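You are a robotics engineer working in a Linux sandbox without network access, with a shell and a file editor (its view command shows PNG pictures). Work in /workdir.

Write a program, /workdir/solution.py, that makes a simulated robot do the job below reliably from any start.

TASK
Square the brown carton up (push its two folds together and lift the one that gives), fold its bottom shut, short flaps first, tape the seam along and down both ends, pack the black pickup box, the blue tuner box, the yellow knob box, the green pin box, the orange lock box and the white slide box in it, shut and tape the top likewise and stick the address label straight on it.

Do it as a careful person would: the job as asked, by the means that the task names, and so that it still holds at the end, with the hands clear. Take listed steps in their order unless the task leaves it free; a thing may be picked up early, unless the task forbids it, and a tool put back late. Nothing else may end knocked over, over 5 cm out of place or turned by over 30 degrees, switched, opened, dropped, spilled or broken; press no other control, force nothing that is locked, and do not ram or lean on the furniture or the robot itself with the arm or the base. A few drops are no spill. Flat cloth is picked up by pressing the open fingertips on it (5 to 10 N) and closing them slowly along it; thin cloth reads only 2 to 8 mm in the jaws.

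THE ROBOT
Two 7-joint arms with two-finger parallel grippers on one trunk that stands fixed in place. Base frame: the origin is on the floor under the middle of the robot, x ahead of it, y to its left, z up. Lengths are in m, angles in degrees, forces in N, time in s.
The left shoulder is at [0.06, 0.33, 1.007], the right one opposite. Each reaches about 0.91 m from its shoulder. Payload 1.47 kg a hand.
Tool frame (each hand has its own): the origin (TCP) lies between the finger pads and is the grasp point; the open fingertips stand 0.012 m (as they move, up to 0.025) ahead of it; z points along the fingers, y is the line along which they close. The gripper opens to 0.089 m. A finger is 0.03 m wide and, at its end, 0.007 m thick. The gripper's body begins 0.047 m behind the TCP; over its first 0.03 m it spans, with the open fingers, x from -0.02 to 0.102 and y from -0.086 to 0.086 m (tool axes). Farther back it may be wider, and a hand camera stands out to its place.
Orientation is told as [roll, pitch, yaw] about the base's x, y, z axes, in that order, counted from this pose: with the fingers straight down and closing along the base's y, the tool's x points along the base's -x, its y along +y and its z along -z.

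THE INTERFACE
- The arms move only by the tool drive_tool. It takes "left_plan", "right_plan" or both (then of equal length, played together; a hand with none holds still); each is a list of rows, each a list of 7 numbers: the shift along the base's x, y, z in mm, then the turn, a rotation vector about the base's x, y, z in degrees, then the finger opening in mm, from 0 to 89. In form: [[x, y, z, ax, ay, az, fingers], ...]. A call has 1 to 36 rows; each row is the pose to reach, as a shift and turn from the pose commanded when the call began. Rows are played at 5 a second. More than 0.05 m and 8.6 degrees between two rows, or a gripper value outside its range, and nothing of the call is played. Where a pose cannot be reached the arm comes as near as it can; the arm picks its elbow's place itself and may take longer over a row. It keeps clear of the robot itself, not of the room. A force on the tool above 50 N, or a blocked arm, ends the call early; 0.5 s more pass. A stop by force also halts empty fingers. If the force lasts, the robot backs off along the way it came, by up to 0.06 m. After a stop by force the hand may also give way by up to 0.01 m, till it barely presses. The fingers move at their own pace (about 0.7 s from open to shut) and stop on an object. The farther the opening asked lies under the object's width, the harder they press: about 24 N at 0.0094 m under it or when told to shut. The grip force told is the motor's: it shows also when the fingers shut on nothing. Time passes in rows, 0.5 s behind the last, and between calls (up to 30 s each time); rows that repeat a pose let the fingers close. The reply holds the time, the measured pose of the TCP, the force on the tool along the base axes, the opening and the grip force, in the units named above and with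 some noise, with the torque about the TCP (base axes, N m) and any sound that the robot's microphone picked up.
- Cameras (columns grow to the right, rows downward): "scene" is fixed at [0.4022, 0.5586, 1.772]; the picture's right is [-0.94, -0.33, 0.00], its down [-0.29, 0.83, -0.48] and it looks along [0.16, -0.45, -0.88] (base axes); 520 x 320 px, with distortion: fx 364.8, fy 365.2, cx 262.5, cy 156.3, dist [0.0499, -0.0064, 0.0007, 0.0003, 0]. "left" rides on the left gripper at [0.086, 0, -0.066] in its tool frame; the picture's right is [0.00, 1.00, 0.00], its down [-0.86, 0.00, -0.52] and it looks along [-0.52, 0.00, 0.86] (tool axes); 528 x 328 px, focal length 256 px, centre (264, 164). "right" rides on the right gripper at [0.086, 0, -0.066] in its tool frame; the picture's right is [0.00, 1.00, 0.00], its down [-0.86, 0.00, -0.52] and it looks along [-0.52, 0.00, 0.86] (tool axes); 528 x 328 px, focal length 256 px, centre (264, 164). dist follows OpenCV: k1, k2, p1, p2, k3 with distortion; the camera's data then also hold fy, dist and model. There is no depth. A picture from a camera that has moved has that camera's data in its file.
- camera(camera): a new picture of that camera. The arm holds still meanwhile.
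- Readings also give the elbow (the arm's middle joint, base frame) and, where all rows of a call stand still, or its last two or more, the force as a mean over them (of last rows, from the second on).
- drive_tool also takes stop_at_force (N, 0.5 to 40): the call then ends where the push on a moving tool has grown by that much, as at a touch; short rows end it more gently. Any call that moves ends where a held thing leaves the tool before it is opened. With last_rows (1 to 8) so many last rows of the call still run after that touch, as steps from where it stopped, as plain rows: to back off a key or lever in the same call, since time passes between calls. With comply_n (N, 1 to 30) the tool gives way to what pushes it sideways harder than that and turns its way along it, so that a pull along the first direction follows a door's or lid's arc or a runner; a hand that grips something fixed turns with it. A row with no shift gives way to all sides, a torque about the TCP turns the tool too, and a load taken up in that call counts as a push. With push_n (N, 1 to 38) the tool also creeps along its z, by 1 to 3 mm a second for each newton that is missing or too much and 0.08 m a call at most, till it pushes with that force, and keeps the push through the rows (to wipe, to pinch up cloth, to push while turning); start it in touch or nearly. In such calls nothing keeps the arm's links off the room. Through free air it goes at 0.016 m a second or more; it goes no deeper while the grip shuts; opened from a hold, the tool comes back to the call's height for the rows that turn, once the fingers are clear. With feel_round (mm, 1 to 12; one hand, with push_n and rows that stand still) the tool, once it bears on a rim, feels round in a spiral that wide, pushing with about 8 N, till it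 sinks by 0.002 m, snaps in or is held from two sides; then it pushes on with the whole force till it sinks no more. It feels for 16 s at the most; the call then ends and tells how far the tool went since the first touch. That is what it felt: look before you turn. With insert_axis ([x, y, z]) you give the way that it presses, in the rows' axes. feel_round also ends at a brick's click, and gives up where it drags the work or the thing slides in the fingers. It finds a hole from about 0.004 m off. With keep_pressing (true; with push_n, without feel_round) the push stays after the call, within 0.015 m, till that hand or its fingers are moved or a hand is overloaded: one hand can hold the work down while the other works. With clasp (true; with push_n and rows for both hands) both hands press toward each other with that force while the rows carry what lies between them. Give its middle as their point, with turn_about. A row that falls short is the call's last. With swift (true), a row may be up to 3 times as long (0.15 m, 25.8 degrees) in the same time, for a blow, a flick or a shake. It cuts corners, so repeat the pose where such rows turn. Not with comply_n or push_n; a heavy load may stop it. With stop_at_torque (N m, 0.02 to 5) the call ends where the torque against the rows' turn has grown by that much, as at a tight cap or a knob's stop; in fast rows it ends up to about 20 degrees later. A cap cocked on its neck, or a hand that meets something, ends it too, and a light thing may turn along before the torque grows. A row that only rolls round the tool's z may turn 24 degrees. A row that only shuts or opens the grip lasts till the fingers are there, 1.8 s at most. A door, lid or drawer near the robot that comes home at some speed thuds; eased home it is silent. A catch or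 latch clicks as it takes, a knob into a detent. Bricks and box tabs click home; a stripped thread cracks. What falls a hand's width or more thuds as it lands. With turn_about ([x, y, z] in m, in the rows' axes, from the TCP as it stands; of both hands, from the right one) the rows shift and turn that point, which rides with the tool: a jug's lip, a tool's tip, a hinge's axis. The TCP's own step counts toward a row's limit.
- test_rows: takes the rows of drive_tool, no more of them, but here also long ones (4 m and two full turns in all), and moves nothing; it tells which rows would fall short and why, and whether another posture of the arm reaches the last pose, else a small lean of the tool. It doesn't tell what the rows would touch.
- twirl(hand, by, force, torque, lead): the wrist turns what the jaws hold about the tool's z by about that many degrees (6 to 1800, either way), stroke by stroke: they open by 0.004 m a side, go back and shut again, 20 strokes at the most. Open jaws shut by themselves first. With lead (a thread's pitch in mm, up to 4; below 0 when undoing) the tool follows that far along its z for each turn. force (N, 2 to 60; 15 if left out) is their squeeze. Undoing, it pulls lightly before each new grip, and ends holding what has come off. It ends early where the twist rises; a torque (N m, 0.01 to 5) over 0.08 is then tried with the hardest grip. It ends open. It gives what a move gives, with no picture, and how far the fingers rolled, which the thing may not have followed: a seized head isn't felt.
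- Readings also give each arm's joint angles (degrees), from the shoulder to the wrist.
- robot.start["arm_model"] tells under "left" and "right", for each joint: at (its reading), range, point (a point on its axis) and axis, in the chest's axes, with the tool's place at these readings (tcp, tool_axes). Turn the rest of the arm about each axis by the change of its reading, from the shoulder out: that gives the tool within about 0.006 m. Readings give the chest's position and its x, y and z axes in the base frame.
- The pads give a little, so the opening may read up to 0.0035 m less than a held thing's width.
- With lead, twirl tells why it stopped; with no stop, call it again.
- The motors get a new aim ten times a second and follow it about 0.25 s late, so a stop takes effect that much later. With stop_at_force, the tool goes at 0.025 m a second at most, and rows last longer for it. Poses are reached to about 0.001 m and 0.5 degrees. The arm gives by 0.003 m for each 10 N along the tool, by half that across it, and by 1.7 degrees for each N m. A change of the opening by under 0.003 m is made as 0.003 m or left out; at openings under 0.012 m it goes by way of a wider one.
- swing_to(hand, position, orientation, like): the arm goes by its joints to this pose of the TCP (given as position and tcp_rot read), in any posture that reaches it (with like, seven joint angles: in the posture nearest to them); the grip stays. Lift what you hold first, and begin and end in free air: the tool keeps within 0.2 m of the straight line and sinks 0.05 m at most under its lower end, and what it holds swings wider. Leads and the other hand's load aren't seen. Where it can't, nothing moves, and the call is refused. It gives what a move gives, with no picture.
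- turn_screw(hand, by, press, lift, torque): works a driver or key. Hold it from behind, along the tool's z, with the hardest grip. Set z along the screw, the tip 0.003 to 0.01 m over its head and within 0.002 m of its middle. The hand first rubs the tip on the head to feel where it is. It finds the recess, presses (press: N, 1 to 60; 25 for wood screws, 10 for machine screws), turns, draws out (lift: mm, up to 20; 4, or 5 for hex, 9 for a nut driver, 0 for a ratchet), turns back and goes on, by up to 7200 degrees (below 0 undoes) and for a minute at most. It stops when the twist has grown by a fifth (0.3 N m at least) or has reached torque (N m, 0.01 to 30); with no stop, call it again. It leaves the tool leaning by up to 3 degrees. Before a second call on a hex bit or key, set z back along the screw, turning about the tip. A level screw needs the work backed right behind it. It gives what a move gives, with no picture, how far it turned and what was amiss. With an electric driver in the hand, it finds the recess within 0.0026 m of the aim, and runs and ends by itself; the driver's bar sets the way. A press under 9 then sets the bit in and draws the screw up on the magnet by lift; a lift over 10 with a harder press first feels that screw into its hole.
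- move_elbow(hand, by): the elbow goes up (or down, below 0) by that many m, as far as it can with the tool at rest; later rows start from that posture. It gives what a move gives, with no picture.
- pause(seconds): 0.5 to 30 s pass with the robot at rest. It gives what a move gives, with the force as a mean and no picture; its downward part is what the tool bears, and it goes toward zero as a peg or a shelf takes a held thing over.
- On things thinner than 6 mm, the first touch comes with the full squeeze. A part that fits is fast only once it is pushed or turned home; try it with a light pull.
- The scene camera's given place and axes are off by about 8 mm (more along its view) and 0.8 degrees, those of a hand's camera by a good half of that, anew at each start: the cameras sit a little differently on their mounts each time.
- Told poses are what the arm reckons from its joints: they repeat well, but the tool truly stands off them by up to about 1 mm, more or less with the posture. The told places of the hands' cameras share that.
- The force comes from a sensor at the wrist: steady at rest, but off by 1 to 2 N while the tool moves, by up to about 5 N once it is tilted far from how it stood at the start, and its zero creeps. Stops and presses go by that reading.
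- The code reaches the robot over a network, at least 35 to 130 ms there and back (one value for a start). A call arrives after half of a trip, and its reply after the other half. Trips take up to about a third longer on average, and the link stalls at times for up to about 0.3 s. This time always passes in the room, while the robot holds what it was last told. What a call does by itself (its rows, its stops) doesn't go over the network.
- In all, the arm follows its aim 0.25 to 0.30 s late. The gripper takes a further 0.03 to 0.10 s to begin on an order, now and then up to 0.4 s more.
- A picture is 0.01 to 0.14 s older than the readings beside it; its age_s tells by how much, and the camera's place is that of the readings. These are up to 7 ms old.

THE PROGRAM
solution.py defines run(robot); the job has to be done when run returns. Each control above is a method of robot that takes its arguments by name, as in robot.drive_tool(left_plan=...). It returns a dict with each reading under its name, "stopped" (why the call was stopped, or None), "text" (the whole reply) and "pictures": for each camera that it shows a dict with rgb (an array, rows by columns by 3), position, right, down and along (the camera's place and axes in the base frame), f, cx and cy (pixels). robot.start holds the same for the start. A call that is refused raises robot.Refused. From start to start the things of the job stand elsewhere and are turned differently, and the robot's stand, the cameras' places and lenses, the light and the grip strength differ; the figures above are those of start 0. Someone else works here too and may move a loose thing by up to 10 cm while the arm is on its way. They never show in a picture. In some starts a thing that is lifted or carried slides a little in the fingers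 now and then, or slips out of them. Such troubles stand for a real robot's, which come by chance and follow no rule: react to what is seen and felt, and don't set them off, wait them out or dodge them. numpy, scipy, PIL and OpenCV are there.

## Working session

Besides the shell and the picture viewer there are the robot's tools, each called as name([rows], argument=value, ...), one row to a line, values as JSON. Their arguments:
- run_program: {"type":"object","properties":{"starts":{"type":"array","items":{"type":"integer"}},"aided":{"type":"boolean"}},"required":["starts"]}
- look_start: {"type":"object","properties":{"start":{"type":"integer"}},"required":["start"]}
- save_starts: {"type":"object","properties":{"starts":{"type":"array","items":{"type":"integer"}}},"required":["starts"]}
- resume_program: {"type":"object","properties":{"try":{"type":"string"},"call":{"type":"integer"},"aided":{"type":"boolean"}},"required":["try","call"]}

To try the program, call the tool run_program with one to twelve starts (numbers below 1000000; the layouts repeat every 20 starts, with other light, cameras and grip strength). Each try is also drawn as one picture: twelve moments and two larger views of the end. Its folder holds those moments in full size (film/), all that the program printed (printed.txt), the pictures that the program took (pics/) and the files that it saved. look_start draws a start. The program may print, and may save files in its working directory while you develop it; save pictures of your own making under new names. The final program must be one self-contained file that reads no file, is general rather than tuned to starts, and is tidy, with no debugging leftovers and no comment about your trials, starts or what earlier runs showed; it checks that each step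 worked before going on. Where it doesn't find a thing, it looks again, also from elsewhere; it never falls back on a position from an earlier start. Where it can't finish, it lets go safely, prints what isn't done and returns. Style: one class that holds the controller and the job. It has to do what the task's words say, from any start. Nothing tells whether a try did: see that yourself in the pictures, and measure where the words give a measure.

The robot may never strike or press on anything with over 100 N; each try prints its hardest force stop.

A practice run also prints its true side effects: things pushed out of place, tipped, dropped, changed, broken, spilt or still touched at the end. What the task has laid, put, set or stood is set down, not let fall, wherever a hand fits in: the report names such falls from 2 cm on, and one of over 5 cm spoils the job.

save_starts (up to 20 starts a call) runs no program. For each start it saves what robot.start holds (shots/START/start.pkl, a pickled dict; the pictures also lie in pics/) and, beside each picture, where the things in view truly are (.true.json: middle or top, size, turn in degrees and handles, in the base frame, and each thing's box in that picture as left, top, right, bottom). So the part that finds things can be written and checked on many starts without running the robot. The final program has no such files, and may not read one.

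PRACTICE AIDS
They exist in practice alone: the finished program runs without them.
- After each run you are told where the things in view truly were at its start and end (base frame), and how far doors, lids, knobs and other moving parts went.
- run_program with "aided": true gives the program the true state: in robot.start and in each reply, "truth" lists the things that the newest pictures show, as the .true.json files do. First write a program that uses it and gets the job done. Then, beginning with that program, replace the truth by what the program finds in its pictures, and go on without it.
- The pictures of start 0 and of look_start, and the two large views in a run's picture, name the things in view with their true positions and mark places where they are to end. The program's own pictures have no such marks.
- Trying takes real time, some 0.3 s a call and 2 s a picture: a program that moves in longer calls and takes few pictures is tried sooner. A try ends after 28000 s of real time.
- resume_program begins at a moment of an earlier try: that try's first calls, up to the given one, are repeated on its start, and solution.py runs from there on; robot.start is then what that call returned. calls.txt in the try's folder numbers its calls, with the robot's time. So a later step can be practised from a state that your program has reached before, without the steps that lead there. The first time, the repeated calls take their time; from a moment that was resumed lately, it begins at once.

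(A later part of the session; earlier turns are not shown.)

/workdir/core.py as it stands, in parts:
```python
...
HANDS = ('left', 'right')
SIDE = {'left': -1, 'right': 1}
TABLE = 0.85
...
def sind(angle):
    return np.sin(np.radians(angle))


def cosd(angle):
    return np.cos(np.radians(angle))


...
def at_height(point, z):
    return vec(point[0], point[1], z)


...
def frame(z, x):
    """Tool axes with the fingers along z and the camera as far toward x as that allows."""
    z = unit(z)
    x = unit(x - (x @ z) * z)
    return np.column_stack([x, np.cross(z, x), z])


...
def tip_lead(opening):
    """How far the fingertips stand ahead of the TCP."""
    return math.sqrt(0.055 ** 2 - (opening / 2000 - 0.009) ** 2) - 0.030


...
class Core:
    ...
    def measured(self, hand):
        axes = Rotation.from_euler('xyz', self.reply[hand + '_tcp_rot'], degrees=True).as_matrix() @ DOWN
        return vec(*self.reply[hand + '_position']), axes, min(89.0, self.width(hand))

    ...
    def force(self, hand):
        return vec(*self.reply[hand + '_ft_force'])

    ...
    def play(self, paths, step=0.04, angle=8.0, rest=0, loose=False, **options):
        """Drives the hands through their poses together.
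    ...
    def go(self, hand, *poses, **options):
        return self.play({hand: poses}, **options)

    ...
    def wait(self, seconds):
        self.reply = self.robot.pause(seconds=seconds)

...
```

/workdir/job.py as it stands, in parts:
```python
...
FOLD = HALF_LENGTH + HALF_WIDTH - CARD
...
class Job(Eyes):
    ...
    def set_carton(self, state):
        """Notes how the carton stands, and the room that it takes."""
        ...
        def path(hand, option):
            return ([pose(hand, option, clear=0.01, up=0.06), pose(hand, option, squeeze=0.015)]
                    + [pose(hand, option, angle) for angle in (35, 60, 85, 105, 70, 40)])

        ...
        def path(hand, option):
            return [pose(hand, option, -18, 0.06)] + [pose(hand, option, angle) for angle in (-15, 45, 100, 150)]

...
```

```bash
cd /workdir && cat job.py
```

```text
from eyes import *

FOLD = HALF_LENGTH + HALF_WIDTH - CARD

# Each box: its size, the side that the fingers span, its place in the carton (along, across), the height
# of what it stands on there, and where and how tilted the hand holds it so as to pass between the flaps.
BOXES = {
    'black': ((0.080, 0.045, 0.032), 1, (-0.031, -0.024), 0.006, 0.004, 5),
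    'blue': ((0.075, 0.045, 0.030), 1, (0.031, -0.024), 0.006, 0.004, 5),
    'yellow': ((0.052, 0.042, 0.026), 0, (0.0, 0.043), 0.004, -0.005, 26),
    'green': ((0.052, 0.036, 0.022), 0, (0.0, 0.001), 0.039, 0.0, 10),
    'orange': ((0.050, 0.040, 0.026), 0, (0.0, -0.043), 0.039, 0.004, 4),
    'white': ((0.068, 0.030, 0.030), 0, (0.0, 0.044), 0.030, 0.0, 20),
}

# The tape gun, in its own axes: x toward its nose and z along its roller.
GUN_HELD_AT, GUN_HELD_AXES = vec(-0.053, -0.0178, -0.002), frame(vec(sind(46), 0, -cosd(46)), X)
ROLLER, ROLLER_RADIUS = vec(0.140, -0.049, 0), 0.012
GUN_BALLS = [(-.13, -.019, 0, .018), (-.09, -.019, 0, .018), (.014, -.017, 0, .026), (.014, .031, 0, .026),
             (.062, -.017, 0, .026), (.062, .031, 0, .026), (.115, -.03, 0, .026)]
GUN_LOAD = [(*(GUN_HELD_AXES.T @ (ball[:3] - GUN_HELD_AT)), ball[3]) for ball in np.array(GUN_BALLS)]


class Job(Eyes):

    # ------------------------------------------------------------ the carton

    def run(self):
        self.survey()
        self.square_up()
        self.stand_up()
        self.shut()
        self.lay_on_side()
        self.set_upright()
        self.bend_long_flaps(10, -85, -30, 8)
        for name in BOXES:
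            self.pack(name)
        self.shut()

    def survey(self):
        self.blocks['bench'] = vec(0.9, 0, TABLE), 0, vec(0.65, 1.0, 0.25)
        pictures = self.survey_pictures()
        del self.blocks['bench']
        label = self.find_label(pictures)
        self.blocks['feeder'] = at_height(label + 0.053 * X, TABLE + 0.041), 0, vec(0.06, 0.06, 0.041)
        self.blocks['leaflet'] = at_height(label + vec(0.16, 0.24, 0), TABLE + 0.1), 0, vec(0.06, 0.13, 0.125)
        self.blocks['clutter'] = at_height(label + 0.35 * X, TABLE + 0.05), 0, vec(0.3, 0.7, 0.05)
        self.blocks['gun'] = self.find_gun(pictures)
        for name in BOXES:
            self.blocks[name] = self.find_box(name, pictures)
        self.lying, self.taped = True, False
        self.set_carton(self.find_flat_carton(pictures))
        footprints = [corners(centre[None], turn(Z, heading)[None], half[None])
                      for centre, heading, half in (self.blocks[name] for name in (*BOXES, 'carton'))]
        self.bare_table = cv2.convexHull(np.float32(footprints).reshape(-1, 3)[:, :2].copy())
        spot = at_height(label + vec(np.interp(label[0], [0.62, 0.82], [-0.17, -0.225]), -0.135, 0), 0)
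        self.work_place = spot, np.interp(label[0], [0.62, 0.8], [-72, -57])

    def set_carton(self, state):
        """Notes how the carton stands, and the room that it takes."""
        self.state, self.heading = vec(*state), state[2]
        self.along, self.across = level(self.heading), level(self.heading + 90)
        panels = carton_panels(self.lying, self.taped, self.state)
        self.middle, points = panels[0][:4].mean(0), corners(*panels)
        self.blocks['carton'] = bounding_block(points[[0, 1, 2, 3, 8, 9, 10, 11]], self.heading)
        self.blocks['flaps'] = bounding_block(points[4:8], self.heading)

    def see_carton(self, place=None, heading=None, shear=None, short=None, long=None):
        """Looks for the carton, expecting it as last seen but for what is given."""
        state = self.state.copy()
        for index, value in ((slice(0, 2), None if place is None else place[:2]), (2, heading), (3, shear),
                             (slice(4, 6), short), (slice(6, 8), long)):
            if value is not None:
                state[index] = value
        self.set_carton(state)
        self.set_carton(self.find_carton(self.look(self.middle + 0.03 * Z * (not self.lying))))

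    def shut(self):
        self.fold_short_flaps()
        self.bend_long_flaps(min(self.state[6:]) - 15, 96, 40, 3)
        self.take_gun()
        self.tape_seam()
        self.set_carton([*self.state[:4], 90, 90, 90, 90])
        self.put_gun_back()
        self.see_carton()

    def on_carton(self, along, across, up):
        return self.middle + along * self.along + across * self.across + up * Z

    def both(self, pose, values, **options):
        """Plays pose(hand, value) for the values with both hands."""
        return self.play({hand: [pose(hand, value) for value in values] for hand in HANDS}, **options)

    def square_up(self):
        self.see_carton()
        u, a, low = self.along, self.across, TABLE + CARD / 2 - self.middle[2]

        def pose(hand, option, angle=2, squeeze=0.0, clear=0.0, up=0.0):
            offset, lean = option
            tilt, lift = np.interp(angle, [35, 85], [2, 52]), np.interp(angle, [45, 85], [0, 0.012])
            squeeze *= np.interp(angle, [12, 35], [1, 0])
            if hand == 'left':
                axes = frame(sind(tilt) * u + cosd(tilt) * (sind(lean) * a - cosd(lean) * Z), u)
                corner = self.on_carton(squeeze - FOLD - clear - 0.03 * cosd(tilt), offset, low + 0.0015 + 0.05 * squeeze + lift)
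                tip = corner + 0.015 * axes[:, 0] + 0.007 * sind(lean) * Z
            else:
                axes = frame(-Z, -u)
                rise = angle - math.degrees(math.asin((0.03 * (sind(tilt) - sind(2)) + lift) / 0.21)) if angle > 2 else 0
                tip = self.on_carton(FOLD + 0.015 - 0.14 * (1 - cosd(rise)) - squeeze + clear, offset,
                                     low + 0.002 - 0.1 * squeeze + max(0, 0.14 * sind(rise) - 0.005))
            return tip + up * Z - axes[:, 2] * tip_lead(0), axes, 0

        def path(hand, option):
            return ([pose(hand, option, clear=0.01, up=0.06), pose(hand, option, squeeze=0.015)]
                    + [pose(hand, option, angle) for angle in (35, 60, 85, 105, 70, 40)])

        chosen = self.enter(path, {'left': [(0, 0), (-0.02, 0), (-0.02, 12), (-0.02, 24)], 'right': [(0, 0)]}, carton=0, flaps=0)
        chosen['right'] = chosen['left'][0], 0
        self.both(lambda hand, up: pose(hand, chosen[hand], clear=0.01, up=up), [0.012, 0.002], step=0.02)
        unloaded = self.force('right')
        self.both(lambda hand, _: pose(hand, chosen[hand]), [0], step=0.003)
        squeeze = 0
        for _ in range(6):
            push = (self.force('right') - unloaded) @ u
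            if push > 31:
                break
            squeeze += (34 - push) * 0.00055
            self.both(lambda hand, by: pose(hand, chosen[hand], squeeze=by), [squeeze], step=0.004)
        else:
            raise RuntimeError('the folds give no hold')
        angles = [4, 6, 8, 10, 12, 15, 18, 21, 25, 30, *range(35, 106, 5), *range(100, 39, -5)]
        self.both(lambda hand, angle: pose(hand, chosen[hand], angle, squeeze), angles)
        self.both(lambda hand, up: pose(hand, chosen[hand], 40, clear=0.02, up=up), [0, 0.1])
        self.see_carton(self.on_carton(-HALF_WIDTH * (1 - cosd(45)), 0, 0), shear=45)

    def pinch_upright(self, hand, option, shear, to, heading):
        """Poses that pinch the upper long flap of the lying carton and hold it upright with its middle at to."""
        offset, slant, camera = option
        axes = frame(cosd(slant) * self.across + sind(slant) * self.along, camera * self.along)
        pinch = self.on_carton(offset + HALF_WIDTH * cosd(shear), 0.015 - OPEN, HALF_WIDTH * sind(shear)), axes, 0
        poses = [shifted(backed(opened(pinch, 50), 0.07), 0.02 * Z), opened(pinch, 50), pinch]
        high = at_height(self.middle, TABLE + 0.135)
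        for share in np.linspace(0, 1, 5):
            rotation = turn(Z, share * (heading - self.heading)) @ turn(self.along, -90 * share)
            poses.append(carried(pinch, self.middle, rotation, high + share * (to - high)))
        return poses

    def stand_up(self):
        """Stands the half-open carton on its top flaps, and bends its creases past square so that it stays square."""
        (spot, heading), shear = self.work_place, self.state[3]
        to, u, a = at_height(spot, TABLE + OPEN + 0.02), level(heading), level(heading + 90)

        def side(angle):
            return HALF_WIDTH * (cosd(angle) * u + sind(angle) * a)

        def left_path(hand, option):
            poses = self.pinch_upright(hand, option, shear, to, heading)
            return poses + [shifted(poses[-1], side(135) - side(shear))]

        def right_path(hand, option):
            offset, tilt, camera = option
            axes = frame(-cosd(tilt) * Z - sind(tilt) * u, camera * u)
            pinch = to + offset * u + (OPEN - 0.015) * Z, axes, 0
            return [backed(opened(shifted(pinch, -side(shear)), 40), 0.07)] + [shifted(pinch, -side(angle)) for angle in (shear, 135)]

        option = self.enter(left_path, {'left': [(-0.045, slant, 1) for slant in (30, 40, 20, 50)] + [(-0.03, 60, 1)]}, carton=0, flaps=0)['left']
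        poses = left_path('left', option)
        self.go('left', poses[1], step=0.02)
        self.pinch('left')
        self.go('left', *poses[3:-1], step=0.025, angle=6)
        self.lying = False
        self.set_carton([*to[:2], heading, shear, 0, 0, 0, 0])
        option = self.enter(right_path, {'right': [(0.05, tilt, camera) for camera in (1, -1) for tilt in (20, 30, 10, 0, -10)]}, carton=0, flaps=0)
        self.go('right', opened(right_path('right', option['right'])[1], 40), step=0.02)
        self.pinch('right')
        held = dict(self.aim)

        def pose(hand, angle):
            return shifted(held[hand], -SIDE[hand] * (side(angle) - side(shear)))

        self.both(pose, np.linspace(shear, 135, 19)[1:])
        self.wait(6)
        self.both(pose, np.linspace(135, 90, 10)[1:])
        self.both(lambda hand, down: shifted(pose(hand, 90), -down * Z), [0.012, 0.028], step=0.006, stop_at_force=4)
        self.let_go(*HANDS)
        self.see_carton(shear=88)

    def pinch(self, hand):
        self.grip(hand, 0)
        if not 1.5 < self.width(hand) < 7:
            raise RuntimeError('the flap is not between the fingers')
        self.busy.add(hand)

    def let_go(self, *hands):
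        self.play({hand: [opened(self.aim[hand], 30)] for hand in hands}, rest=3)
        self.busy -= set(hands)
        self.play({hand: [backed(self.aim[hand], 0.07)] for hand in hands}, step=0.02)

    def fold_short_flaps(self):
        """Folds both short flaps in at once, and far past flat, since they spring back."""
        def pose(hand, option, angle, up=0.0):
            tilt, lean, camera = option
            inward = -SIDE[hand] * self.along
            axes = frame(sind(tilt) * inward + sind(lean) * self.across - Z, camera * self.along)
            flap, normal = sind(angle) * inward + cosd(angle) * Z, sind(angle) * Z - cosd(angle) * inward
            point = self.on_carton(0, 0.001 * lean, SHORT_HINGE) - HALF_LENGTH * inward + np.interp(angle, [0, 90], [0.045, 0.036]) * flap
            return shifted(touching(axes, point + CARD / 2 * normal, normal), up * Z)

        def path(hand, option):
            return [pose(hand, option, -18, 0.06)] + [pose(hand, option, angle) for angle in (-15, 45, 100, 150)]

        chosen = self.enter(path, {'left': [(tilt, lean, camera) for tilt, lean in ((21, 0), (30, 0), (30, 12)) for camera in (1, -1)],
                                   'right': [(tilt, lean, 1) for tilt, lean in ((21, 0), (10, 0), (0, 0), (0, 12))]}, carton=0, flaps=0)
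        self.both(lambda hand, angle: pose(hand, chosen[hand], angle), range(-15, 151, 5)[::3])
        self.wait(10)
        self.both(lambda hand, angle: pose(hand, chosen[hand], angle), range(140, 59, -10))
        self.both(lambda hand, up: pose(hand, chosen[hand], 60, up), [0.08])
        self.see_carton(short=85)

    def long_flap_pose(self, hand, option, angle, face, up=0.0):
        """Shut fingers against the outer (1) or inner (-1) face of a long flap; the left hand has the far one."""
        offset, tilt, camera = option
        inward = SIDE[hand] * self.across
        if hand == 'left':
            axes, lean, half = frame(sind(tilt) * self.along - cosd(tilt) * Z, camera * self.across), 0, 0.015
        else:
            axes, lean, half = frame(sind(tilt) * self.across - cosd(tilt) * Z, camera * self.along), -tilt, 0.007
        slope = angle if (angle - lean) * face > 0 else lean
        normal = face * (sind(slope) * Z - cosd(slope) * inward)
        edge = self.on_carton(offset, 0, LONG_HINGE) - HALF_WIDTH * inward + FLAP * (sind(angle) * inward + cosd(angle) * Z)
        depth = 0.02 + half * abs(sind(slope - lean))
        return shifted(touching(axes, edge - depth * (sind(slope) * inward + cosd(slope) * Z) + CARD / 2 * normal, normal), up * Z)

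    def bend_long_flaps(self, first, last, rest, hold):
        """Pushes both long flaps from the first angle to the last at once, and lets them back to about rest."""
        face = np.sign(last - first)

        def path(hand, option):
            return ([self.long_flap_pose(hand, option, first, face, 0.06)]
                    + [self.long_flap_pose(hand, option, angle, face) for angle in np.linspace(first, last, 4)])

        def pose(hand, angle, up=0.0):
            return self.long_flap_pose(hand, chosen[hand], angle, face, up)

        chosen = self.enter(path, {'left': [(-0.03, tilt, camera) for tilt in (30, 40, 20) for camera in (1, -1)],
                                   'right': [(-0.03, tilt, camera) for tilt in (35, 25) for camera in (1, -1)]}, carton=0, flaps=0)
        self.both(pose, np.linspace(first, last, 20), step=0.02)
        self.wait(hold)
        self.both(pose, np.linspace(last, rest, 8)[1:])
        self.both(lambda hand, up: pose(hand, rest, up), [0.07])
        self.see_carton(long=0.55 * last)

    # ------------------------------------------------------------ the tape

    def press(self, hand, direction, force, unloaded, give):
        """Goes on along direction, by give per missing newton, until the hand pushes with that force. Tells how far."""
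        gone = 0
        for _ in range(12):
            missing = force + (self.force(hand) - unloaded) @ direction
            if abs(missing) < 0.17 * force:
                return gone
            by = np.clip(missing * give, -0.005, 0.005)
            self.shift(hand, by * direction, rest=1)
            gone += by
        raise RuntimeError('the hand finds nothing to press on')

    def gun_pose(self, roller, lean):
        """The right hand's pose with the roller there and the handle leaning toward the carton's left end."""
        nose, spindle = sind(lean) * self.along - cosd(lean) * Z, -self.across
        axes = np.column_stack([nose, np.cross(spindle, nose), spindle])
        return roller + axes @ (GUN_HELD_AT - ROLLER), axes @ GUN_HELD_AXES, 0

    def tape_seam(self):
        """Rolls tape up the right end, along the seam and down the left end, while the left hand holds the carton."""
        u, a = self.along, self.across
        end, top, tail = OUTER[0] + ROLLER_RADIUS + 0.002, SHUT + ROLLER_RADIUS + 0.005, SHUT - 0.054

        def hold(option, up, opening):
            return touching(frame(sind(option[0]) * u - cosd(option[0]) * Z, u), self.on_carton(-0.06, 0, SHUT + up), Z, opening)

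        def pin(option, up):
            return touching(frame(option[1] * u - option[2] * a - Z, a), self.on_carton(-0.07, 0.062, SHUT + up), Z)

        def path(hand, option):
            if hand == 'left':
                return [hold(option, 0.08, 60), *[hold(option, 0, 40)] * 3, hold(option, 0.04, 40), pin(option, 0.04), *[pin(option, 0)] * 5]
            stops = [(end + 0.04, tail + 0.06, 0), (end, tail, 0), (end, top, 0), *[(0.049, top, 0)] * 4,
                     (-0.03, top, option / 2), (-end, top, option), (-end, tail, option), (-end - 0.02, tail, option)]
            return [self.gun_pose(self.on_carton(along, 0, up), lean) for along, up, lean in stops]

        chosen = self.enter(path, {'left': [(tilt, *slant) for tilt in (30, 40, 20) for slant in ((0.5, 0.7), (0.7, 0.5), (0.3, 0.7), (1, 0.3))],
                                   'right': [60, 55]}, carton=0, flaps=0)
        self.check_gun()
        self.go('left', hold(chosen['left'], 0.05, 60))
        bare = self.force('left')
        self.go('left', hold(chosen['left'], -0.002, 40), step=0.005)
        self.press('left', -Z, 9, bare, 0.0005)
        self.go('right', self.gun_pose(self.on_carton(end + 0.02, 0, tail), 0), step=0.015, rest=2)
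        unloaded = self.force('right')
        self.go('right', self.gun_pose(self.on_carton(end, 0, tail), 0), step=0.006)
        depth = self.press('right', -u, 5.5, unloaded, 0.0015)
        depth = self.roll([(end, up, 0) for up in np.linspace(tail, SHUT - 0.005, 4)], -u, 5.5, unloaded, depth)
        corner = [(OUTER[0] + (end - OUTER[0] - depth * cosd(angle)) * cosd(angle), SHUT + (top - SHUT - 0.007) * sind(angle))
                  for angle in (0, 30, 60, 90)]
        self.go('right', *[self.gun_pose(self.on_carton(along, 0, up), 0) for along, up in corner], step=0.004)
        depth = 0.007 + self.press('right', -Z, 8, unloaded, 0.0007)
        depth = self.roll([(along, top, 0) for along in np.linspace(OUTER[0], 0.049, 4)], -Z, 8, unloaded, depth)
        self.go('left', hold(chosen['left'], 0.04, 40), step=0.01)
        self.go('left', pin(chosen['left'], 0.04), pin(chosen['left'], 0.01), rest=2)
        bare = self.force('left')
        self.go('left', pin(chosen['left'], -0.003), step=0.004)
        self.press('left', -Z, 15, bare, 0.0005)
        lean = chosen['right']
        stops = zip(np.linspace(0.049, -OUTER[0], 8), np.linspace(0, lean, 8))
        depth = self.roll([(along, top, tilt) for along, tilt in stops], -Z, 8, unloaded, depth)
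        corner = [(-OUTER[0] - (end - OUTER[0] - 0.005) * sind(angle), SHUT + (top - SHUT - depth) * cosd(angle)) for angle in (30, 60, 90)]
        self.go('right', *[self.gun_pose(self.on_carton(along, 0, up), lean) for along, up in corner], step=0.004)
        depth = 0.005 + self.press('right', u, 6, unloaded, 0.0007)
        self.roll([(-end, up, lean) for up in np.linspace(SHUT, tail, 4)], u, 6, unloaded, depth)
        self.go('right', self.gun_pose(self.on_carton(-end - 0.02, 0, tail), lean), step=0.006)
        self.go('right', self.gun_pose(self.on_carton(-end - 0.02, -0.02, top + 0.04), lean), step=0.02)
        self.go('left', backed(self.aim['left'], 0.06), step=0.02)

    def roll(self, stops, direction, force, unloaded, depth):
        """Rolls through the stops (along, up, lean), pressed in by depth, which is kept such that it gives the force."""
        for along, up, lean in stops[1:]:
            self.go('right', self.gun_pose(self.on_carton(along, 0, up) + depth * direction, lean), step=0.006, angle=3, rest=1)
            push = (unloaded - self.force('right')) @ direction
            print(f'      roll {1000*along:.0f} {1000*up:.0f} depth {1000*depth:.1f} push {push:.1f} L {self.force("left")} rips', self.reply['text'].split('heard')[1:])
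            depth += self.press('right', direction, force, unloaded, 0.0007)
        return depth

    def gun_grasp(self, centre, heading, tilt):
        nose = level(heading)
        return centre + turn(Z, heading) @ vec(-0.052, -0.019, 0.001), frame(sind(tilt) * nose - cosd(tilt) * Z, nose), 45

    def take_gun(self):
        self.blocks['gun'] = self.find_gun(self.look(self.blocks['gun'][0], hands=['right']))
        grasp = self.gun_grasp(*self.blocks['gun'][:2], 42)
        self.enter(lambda hand, _: [shifted(grasp, 0.1 * Z), grasp], {'right': [0]}, gun=0)
        self.blocks['gun'] = self.find_gun(self.pictures('right', 'scene'))
        self.go('right', self.gun_grasp(*self.blocks['gun'][:2], 42), step=0.02)
        self.grip('right', 0)
        self.busy.add('right')
        self.shift('right', 0.15 * Z, step=0.015)
        self.check_gun()
        self.gun_rest = self.blocks.pop('gun')
        self.load['right'] = GUN_LOAD

    def put_gun_back(self):
        centre, heading, _ = self.gun_rest
        axes = turn(Z, heading)
        down = centre + axes @ GUN_HELD_AT, axes @ GUN_HELD_AXES, 0
        self.enter(lambda hand, _: [shifted(down, 0.12 * Z), shifted(down, 0.02 * Z)], {'right': [0]})
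        self.go('right', shifted(down, 0.02 * Z), step=0.02)
        self.go('right', shifted(down, -0.01 * Z), step=0.004, stop_at_force=5)
        self.grip('right', 45)
        self.load['right'] = ()
        self.busy.discard('right')
        self.blocks['gun'] = self.gun_rest
        self.go('right', shifted(backed(self.aim['right'], 0.04), 0.08 * Z))

    # ------------------------------------------------------------ turning the carton over

    def lay_on_side(self):
        """Clasps the carton's ends and lays it down with its shut bottom away from the robot."""
        u, a, pivot, heading = self.along, self.across, self.on_carton(0, 0, 0.006), -90
        to = at_height(self.work_place[0] + 0.035 * level(heading + 90), TABLE + OUTER[1])

        def path(hand, option, gap=-0.006):
            swing, tilt = option
            inward = -SIDE[hand] * u
            axes = frame(cosd(tilt) * (sind(swing) * a - cosd(swing) * Z) + sind(tilt) * inward, -inward)
            clasp = touching(axes, pivot - (OUTER[0] + gap) * inward, -inward, 50)
            poses = [shifted(clasp, 0.03 * Z - 0.04 * inward), shifted(clasp, -0.012 * inward), clasp]
            for share in np.linspace(0, 1, 5):
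                rotation = turn(Z, share * (heading - self.heading)) @ turn(u, -90 * share)
                poses.append(carried(clasp, pivot, rotation, at_height(pivot + share * (to - pivot), pivot[2] + 0.04)))
            down = carried(clasp, pivot, rotation, to)
            clear = shifted(down, 0.025 * SIDE[hand] * level(heading))
            return poses + [down, clear, shifted(clear, 0.1 * Z)]

        options = [(swing, tilt) for tilt in (30, 20) for swing in (55, 70, 40, 85, 100)]
        chosen = self.enter(path, {'left': options, 'right': options}, carton=0, flaps=0)
        poses = {hand: path(hand, chosen[hand]) for hand in HANDS}
        for first, last, step in ((1, 2, 0.02), (2, 3, 0.003), (3, 8, 0.015), (8, 9, 0.008), (9, 11, 0.015)):
            self.play({hand: poses[hand][first:last] for hand in HANDS}, step=step, angle=6)
        self.lying = self.taped = True
        self.see_carton(to - 0.006 * level(heading + 90), heading, 90, 0, 0)

    def set_upright(self):
        """Takes the lying carton by its upper long flap and stands it on its bottom."""
        spot, heading = self.work_place
        for _ in range(11):
            if np.linalg.norm((spot - 0.005 * Y - SHOULDER['left'])[:2]) < 0.795:
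                spot = spot - 0.005 * Y
        to = at_height(spot, TABLE + SHUT + 0.05)

        def path(hand, option):
            poses = self.pinch_upright(hand, option, 90, to, heading)
            return poses + [shifted(poses[-1], -0.035 * Z)]

        ways = {'right': [(0, slant, camera) for slant in (0, -20, 20, -40) for camera in (1, -1)],
                'left': [(-0.02, slant, camera) for slant in (30, 45, 15) for camera in (1, -1)]}
        hand = min(ways, key=lambda hand: self.choose(path, {hand: ways[hand]}, carton=0, flaps=0)[0])
        poses = path(hand, self.enter(path, {hand: ways[hand]}, carton=0, flaps=0)[hand])
        self.go(hand, poses[1], step=0.02)
        self.pinch(hand)
        self.go(hand, *poses[3:], step=0.025, angle=6)
        self.shift(hand, -0.03 * Z, step=0.005, stop_at_force=4)
        self.let_go(hand)
        self.lying = False
        self.see_carton(spot, heading)

    # ------------------------------------------------------------ packing

    def box_grasp(self, block, span, side, tilt, offset=0.0):
        """The pose that holds a box across one of its two level axes, with the camera on either side."""
        centre, heading, half = block
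        camera = side * level(heading + 90 * (1 - span))
        axes, width = frame(sind(tilt) * camera - cosd(tilt) * Z, camera), 2000 * half[span]
        return centre + offset * camera + (half[2] - 0.014) * Z - axes[:, 2] * tip_lead(width), axes, width

    def carrying_path(self, block, grasp, margin, to, rotation, height):
        """Poses that take up a box, carry it at that height and set it down, turned, with its centre at to."""
        place, wide = carried(grasp, block[0], turn(Z, rotation), to), min(89, grasp[2] + margin)
        start, end = shifted(grasp, height * Z), shifted(place, (height + block[0][2] - to[2]) * Z)
        return [opened(backed(grasp, 0.07), wide), opened(grasp, wide),
                *[between(start, end, share) for share in np.linspace(0, 1, 5)], place]

    def packing_path(self, name, block, side, margin):
        _, span, slot, floor, offset, tilt = BOXES[name]
        grasp = self.box_grasp(block, span, side, tilt, offset)
        to = at_height(self.on_carton(*slot, 0), TABLE + floor + block[2][2])
        return self.carrying_path(block, grasp, margin, to, heading_of(self.across) - heading_of(grasp[1][:, 0]), 0.185)

    def best_hand(self, name, path, options, **touched):
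        """The lowest cost at which a hand can take the box along the path, and that hand."""
        return min((self.choose(path, {hand: options}, **touched, **{name: 0})[0], hand) for hand in HANDS)

    def packing_way(self, name, block):
        def path(hand, option):
            return self.packing_path(name, block, *option)

        options = [(side, margin) for margin in (20, 11) for side in (1, -1)]
        return *self.best_hand(name, path, options, carton=2, flaps=2), path, options, dict(carton=2, flaps=2)

    def moving_way(self, name):
        """The way to move a box that no hand can pack from where it is to a free spot from which one can."""
        block = self.blocks[name]
        others = [other for key, other in self.blocks.items() if key != name]
        footprint = np.array([(x, y, 0) for x in np.linspace(-1, 1, 5) for y in (-1, 0, 1)]) * block[2]
        low, high = self.bare_table[:, 0].min(0), self.bare_table[:, 0].max(0)
        places = [(vec(x, y, block[0][2]), block[1] + rotation, block[2])
                  for x in np.arange(low[0], high[0], 0.025) for y in np.arange(low[1], high[1], 0.025)
                  if cv2.pointPolygonTest(self.bare_table, (x, y), True) > 0.025 for rotation in (0, 45, -45, 90)]

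        def merit(place):
            points = np.pad(place[0] + footprint @ turn(Z, place[1]).T, ((0, 0), (0, 1)))
            room = min(block_gap(points, other) for other in others)
            reach = max(np.linalg.norm((place[0] - SHOULDER[hand])[:2]) for hand in HANDS)
            return min(room, 0.04) + min(block_gap(points, self.blocks['carton']), 0.11) / 3 - max(reach, 0.62) / 5 - (room < 0.006)

        best = None
        for place in sorted(places, key=merit, reverse=True)[:90:3]:
            def path(hand, option, place=place):
                span, side, tilt, margin = option
                return self.carrying_path(block, self.box_grasp(block, span, side, tilt), margin, place[0], place[1] - block[1], 0.05)

            options = [(span, side, tilt, margin) for tilt, margin in ((20, 18), (40, 18), (0, 12), (55, 12))
                       for span in (1, 0) for side in (1, -1) if block[2][span] < 0.039]
            cost = self.packing_way(name, place)[0] if merit(place) > -0.5 else 99
            if cost < 6:
                moving, hand = self.best_hand(name, path, options)
                if best is None or cost + moving < best[0]:
                    best = cost + moving, hand, path, options, {}
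                if best[0] < 5:
                    break
        return best

    def pack(self, name):
        self.blocks[name] = self.find_box(name, self.look(self.blocks[name][0]))
        way = self.packing_way(name, self.blocks[name])
        if way[0] > 6:
            moving = self.moving_way(name)
            print(f'   {name}: direct {way[0]:.1f}, relay', moving and (round(moving[0], 1), moving[1]))
            if moving and moving[0] < way[0]:
                self.carry(name, *moving[1:])
                way = self.packing_way(name, self.blocks[name])
        self.carry(name, *way[1:])
        self.find_box(name, self.pictures(way[1]))
        del self.blocks[name]

    def carry(self, name, hand, path, options, touched):
        poses = path(hand, self.enter(path, {hand: options}, **touched, **{name: 0})[hand])
        self.find_box(name, self.pictures(hand, 'scene'))
        width = poses[-1][2]
        self.go(hand, poses[1], step=0.02)
        self.grip(hand, width - 10)
        self.busy.add(hand)
        poses = [opened(pose, width - 10) for pose in poses]
        self.go(hand, *poses[2:-1], step=0.025)
        self.go(hand, shifted(poses[-1], 0.012 * Z), step=0.02)
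        self.go(hand, shifted(poses[-1], -0.008 * Z), step=0.003, stop_at_force=3)
        self.busy.discard(hand)
        self.grip(hand, width + 7)
        self.go(hand, opened(poses[-2], width + 7), step=0.02)
        centre, heading, half = self.blocks[name]
        rotation = poses[-1][1] @ poses[1][1].T
        self.blocks[name] = poses[-1][0] + rotation @ (centre - poses[1][0]), heading + heading_of(rotation[:, 0]), half
```

```bash
cd /workdir; cat exp_square.py; cat solution.py; grep -n "def square" -A45 steps.py | head -90
```

```text
import sys; sys.path.insert(0,'/workdir')
from base import *
def run(robot):
    b=Base(robot)
    T={t['name']:t for t in robot.start['truth']}
    c=np.array(T['brown carton']['centre']); c[2]=0.85; u=turn(Z,T['brown carton']['yaw'])@X; a=np.cross(Z,u)
    RL=lambda a: frame(sind(a)*u-cosd(a)*Z,u); RR=frame(-Z,-u)
    g=0
    L=lambda s,z,a: (c+s*u+z*Z-RL(a)@vec(-0.015,0,tip(g))-u*0.03*cosd(a),RL(a),g)
    Rr=lambda s,z: (c+s*u+z*Z-RR@vec(0.015,0,tip(g)),RR,g)
    b.both(L(-0.115,0.06,2),Rr(0.25,0.06))
    b.both(L(-0.115,0.01,2),Rr(0.255,0.004),step=0.02)
    b.both(L(-0.106,0.0015,2),Rr(0.244,0.002),step=0.003)
    def st(tag,cams=('scene',)):
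        b.brief(tag); return b.state(tag,cams)
    d=0
    for k in range(5):
        f=np.dot(b.force('right'),u)
        if f>32: break
        d+=(34-f)*0.00055
        b.both(L(-0.105+d,0.0015+0.05*d,2),Rr(0.245-d,0.002-0.1*d),step=0.004)
    b.brief('pressed %.4f'%d)
    def rows(th):
        p=d*np.interp(th,[12,35],[1,0]); tl=np.interp(th,[35,85],[2,52])
        lift=0.03*(sind(tl)-sind(2)); 
        al=math.degrees(math.asin(lift/0.21))
        s=0.105+0.14*cosd(th-al); z=0.14*sind(th-al)
        return L(-0.105+p,0.0015+0.05*p,tl),Rr(s-p,0.002-0.1*p+max(0,z-0.005))
    def arc(A):
        r=[rows(t) for t in A]
        b.play({'left':[x[0] for x in r],'right':[x[1] for x in r]}); return st('arc %d'%A[-1])
    arc([4,6,8,10,12,15,18,21,25,30,35])
    arc(np.arange(40,86,5))
    arc(np.arange(90,106,5))
    arc(np.arange(100,39,-5))
    b.both((b.p['left']-u*0.02,),(b.p['right']+u*0.02,))
    b.both((b.p['left']+Z*0.12-a*0.03,),(b.p['right']+Z*0.05-a*0.1,))
    T=st('clear',('scene','left','right'))
import sys; sys.path.insert(0,'/workdir')
from job import *
from dev import Dev,Aided
class J(Aided,Dev,Job): quiet=True
def run(robot):
    s=J(robot); s.lying,s.taped=True,False; s.set_carton([.55,-.142,-61.8,2,0,0,0,0]); u=s.along
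    cam={h:np.sign(s.aim[h][1][:,0]@u) for h in HANDS}
    def pose(h,height,tilt,inset):
        i=-SIDE[h]*u; R=frame(sind(tilt)*i-cosd(tilt)*Z,cam[h]*u); lead=R[:,0]*np.sign(R[:,0]@i)
        return at_height(s.middle+(inset-FOLD)*i,TABLE+height)-.015*lead-R[:,2]*tip_lead(0),R,0
    def got(h):
        p,R,_=s.measured(h); i=-SIDE[h]*u; lead=R[:,0]*np.sign(R[:,0]@i); c=p+.015*lead+R[:,2]*tip_lead(0)
        return c[2]-TABLE,math.degrees(math.asin(R[:,2]@i)),(c-s.middle)@i+FOLD
    def angle():
        T={t['name']:t for t in s.robot.camera(camera='left')['truth']}; return T['brown carton left wall']['now'],T['brown carton left wall']['centre'][2]
    for h in HANDS:
        s.go(h,pose(h,.008,0,-.012),step=.02,rest=1); b=s.force(h); s.go(h,pose(h,.003,0,-.012))
        for z in (.001,0,-.001,-.002):
            s.go(h,pose(h,z,0,-.012),rest=2); print(h,z,(s.force(h)-b)[2].round(1),round(1000*got(h)[0],1),end=' | ')
        s.go(h,pose(h,.003,0,-.012)); print()
    for v in (((.001,0),(.002,0)),((.001,5),(.002,-5)),((.001,10),(.007,10)),((.0025,5),(.0075,5)),((.001,3),(.004,3))):
        v=dict(zip(HANDS,v)); cmd={h:vec(*v[h],-.003) for h in HANDS}
        s.play({h:[pose(h,*cmd[h])] for h in HANDS},step=.005,rest=2); b=s.force('right'); out=[]
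        for k in range(7):
            for h in HANDS: g=got(h); cmd[h]+=[v[h][0]-g[0],v[h][1]-g[1],.004 if k<6 else 0]
            s.play({h:[pose(h,*cmd[h])] for h in HANDS},rest=2); F=(s.force('right')-b)@u
            if k>1: a=angle(); out.append(f'{F:.0f}N:{a[0]}')
            if k>1 and a[0]>2.9 or F>33: break
        else: pass
        G=[np.round(np.multiply(got(h),[1000,1,1000]),1) for h in HANDS]; C=[np.round(cmd[h]*[1000,1,1000],1) for h in HANDS]
        if a[0]<=2.9:
            for up in (.004,.004):
                cmd['right'][0]+=up; s.go('right',pose('right',*cmd['right']),rest=2); a=angle(); out.append(f'lift:{a}')
                if a[0]>2.9: break
        print(list(v.values()),*out,'got',*G,'cmd',*C)
        s.play({h:[pose(h,v[h][0]+.001,v[h][1],-.006)] for h in HANDS},step=.004,rest=2); print('   after',angle())
3:def square(b,c,u):
4-    a=np.cross(Z,u)
5-    RL=lambda t: frame(sind(t)*u-cosd(t)*Z,u); RR=frame(-Z,-u)
6-    L=lambda s,z,t: (c+s*u+z*Z-RL(t)@vec(-0.015,0,tip(0))-u*0.03*cosd(t),RL(t),0)
7-    Rr=lambda s,z: (c+s*u+z*Z-RR@vec(0.015,0,tip(0)),RR,0)
8-    b.both(L(-0.115,0.06,2),Rr(0.25,0.06))
9-    b.both(L(-0.115,0.01,2),Rr(0.255,0.004),step=0.02)
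10-    b.both(L(-0.106,0.0015,2),Rr(0.244,0.002),step=0.003)
11-    d=0
12-    for k in range(5):
13-        f=np.dot(b.force('right'),u)
14-        if f>32: break
15-        d+=(34-f)*0.00055
16-        b.both(L(-0.105+d,0.0015+0.05*d,2),Rr(0.245-d,0.002-0.1*d),step=0.004)
17-    def rows(th):
18-        p=d*np.interp(th,[12,35],[1,0]); tl=np.interp(th,[35,85],[2,52])
19-        lift=0.03*(sind(tl)-sind(2))
20-        al=math.degrees(math.asin(lift/0.21))
21-        s=0.105+0.14*cosd(th-al); z=0.14*sind(th-al)
22-        return L(-0.105+p,0.0015+0.05*p,tl),Rr(s-p,0.002-0.1*p+max(0,z-0.005))
23-    r=[rows(t) for t in [4,6,8,10,12,15,18,21,25,30,35,*np.arange(40,106,5),*np.arange(100,39,-5)]]
24-    b.play({'left':[x[0] for x in r],'right':[x[1] for x in r]})
25-    b.both((b.p['left']-u*0.02,),(b.p['right']+u*0.02,))
26-    b.both((b.p['left']+Z*0.12-a*0.03,),(b.p['right']+Z*0.15,))
27-def az(d): return turn(Z,d)@X
28-from kin import posture,swivel,ARM
29-def settle(b,h,p,R,g=None,sw=25):
30-    q,c=posture(h,p,R,sw)
31-    if c>=100: print('   !! no posture',h,p)
32-    b.swing(h,p,R,like=q)
33-    got=np.array(b.last[h+'_joint angles'])
34-    if abs(got-q).max()>6: print('   posture asked',np.round(q),'got',np.round(got))
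35-    if g is not None and abs(g-b.g[h])>1: b.go(h,g=g,hold=2)
36-def touch(R,point,n,g=0):
37-    """TCP at which the shut fingertips rest on the plane through point with normal n"""
38-    m=R.T@n
39-    return point+n*(0.015*abs(m[0])+(0.007+g/2000)*abs(m[1]))-R[:,2]*tip(g)
40-GR=frame(vec(sind(46),0,-cosd(46)),X); GP=vec(-0.053,-0.0178,-0.002); ROLLER=vec(0.140,-0.049,0)
41-def gun(p,d,lean):
42-    """roller centre at p, travel d, handle leaning ahead by lean"""
43-    gx=-(cosd(lean)*Z+sind(lean)*d); gz=np.cross(Z,d); G=np.column_stack([gx,np.cross(gz,gx),gz])
44-    return p+G@(GP-ROLLER),G@GR,0
45-def sounds(r): return [l for l in r['text'].split('\n') if not l.startswith(('left_', 'right_', 'chest', 'clock')) and 'allow a turn' not in l]
```

```bash
cd /workdir && cat > solution.py <<'EOF'
import sys; sys.path.insert(0,'/workdir')
from job import *
from dev import Dev,Aided
class J(Aided,Dev,Job): quiet=True
def run(robot):
    s=J(robot); s.lying,s.taped=True,False; s.set_carton([.55,-.142,-61.8,2,0,0,0,0]); u=s.along
    cam={h:np.sign(s.aim[h][1][:,0]@u) for h in HANDS}
    def pose(h,height,tilt,inset):
        i=-SIDE[h]*u; R=frame(sind(tilt)*i-cosd(tilt)*Z,cam[h]*u); lead=R[:,0]*np.sign(R[:,0]@i)
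        return at_height(s.middle+(inset-FOLD)*i,TABLE+height)-.015*lead-R[:,2]*tip_lead(0),R,0
    def got(h):
        p,R,_=s.measured(h); i=-SIDE[h]*u; lead=R[:,0]*np.sign(R[:,0]@i); c=p+.015*lead+R[:,2]*tip_lead(0)
        return c[2]-TABLE,math.degrees(math.asin(R[:,2]@i)),(c-s.middle)@i+FOLD
    def angle():
        T={t['name']:t for t in s.robot.camera(camera='left')['truth']}; return T['brown carton left wall']['now']
    for v in (((.002,8),(.008,8)),((.002,8),(.002,0)),((.002,8),(.002,-6)),((.003,8),(.0065,8)),((.001,8),(.0095,8)),((.002,2),(.002,0))):
        v=dict(zip(HANDS,v)); out=[]
        s.play({h:[pose(h,*v[h],-.006)] for h in HANDS},step=.005,rest=2); b=s.force('right')
        for d in (.006,.012,.017,.021):
            s.play({h:[pose(h,*v[h],d)] for h in HANDS},step=.004,rest=2); F=(s.force('right')-b)@u
            if d>.01:
                a=angle(); out.append(f'{F:.0f}N:{a}')
                if a>4: break
        G=[np.round(np.multiply(got(h),[1000,1,1000]),1) for h in HANDS]
        for up in (.004,.008,.016):
            if a>4: break
            s.go('right',pose('right',v['right'][0]+up,v['right'][1],d),rest=2); a=angle(); out.append(f'lift{up}:{a}')
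        print(list(v.values()),*out,'got',*G,(s.force('right')-b).round())
        s.play({h:[pose(h,*v[h],.003),pose(h,*v[h],-.006)] for h in HANDS},step=.004,rest=2); s.wait(3); print('   after',angle())
EOF
```

```text
(no output)
```

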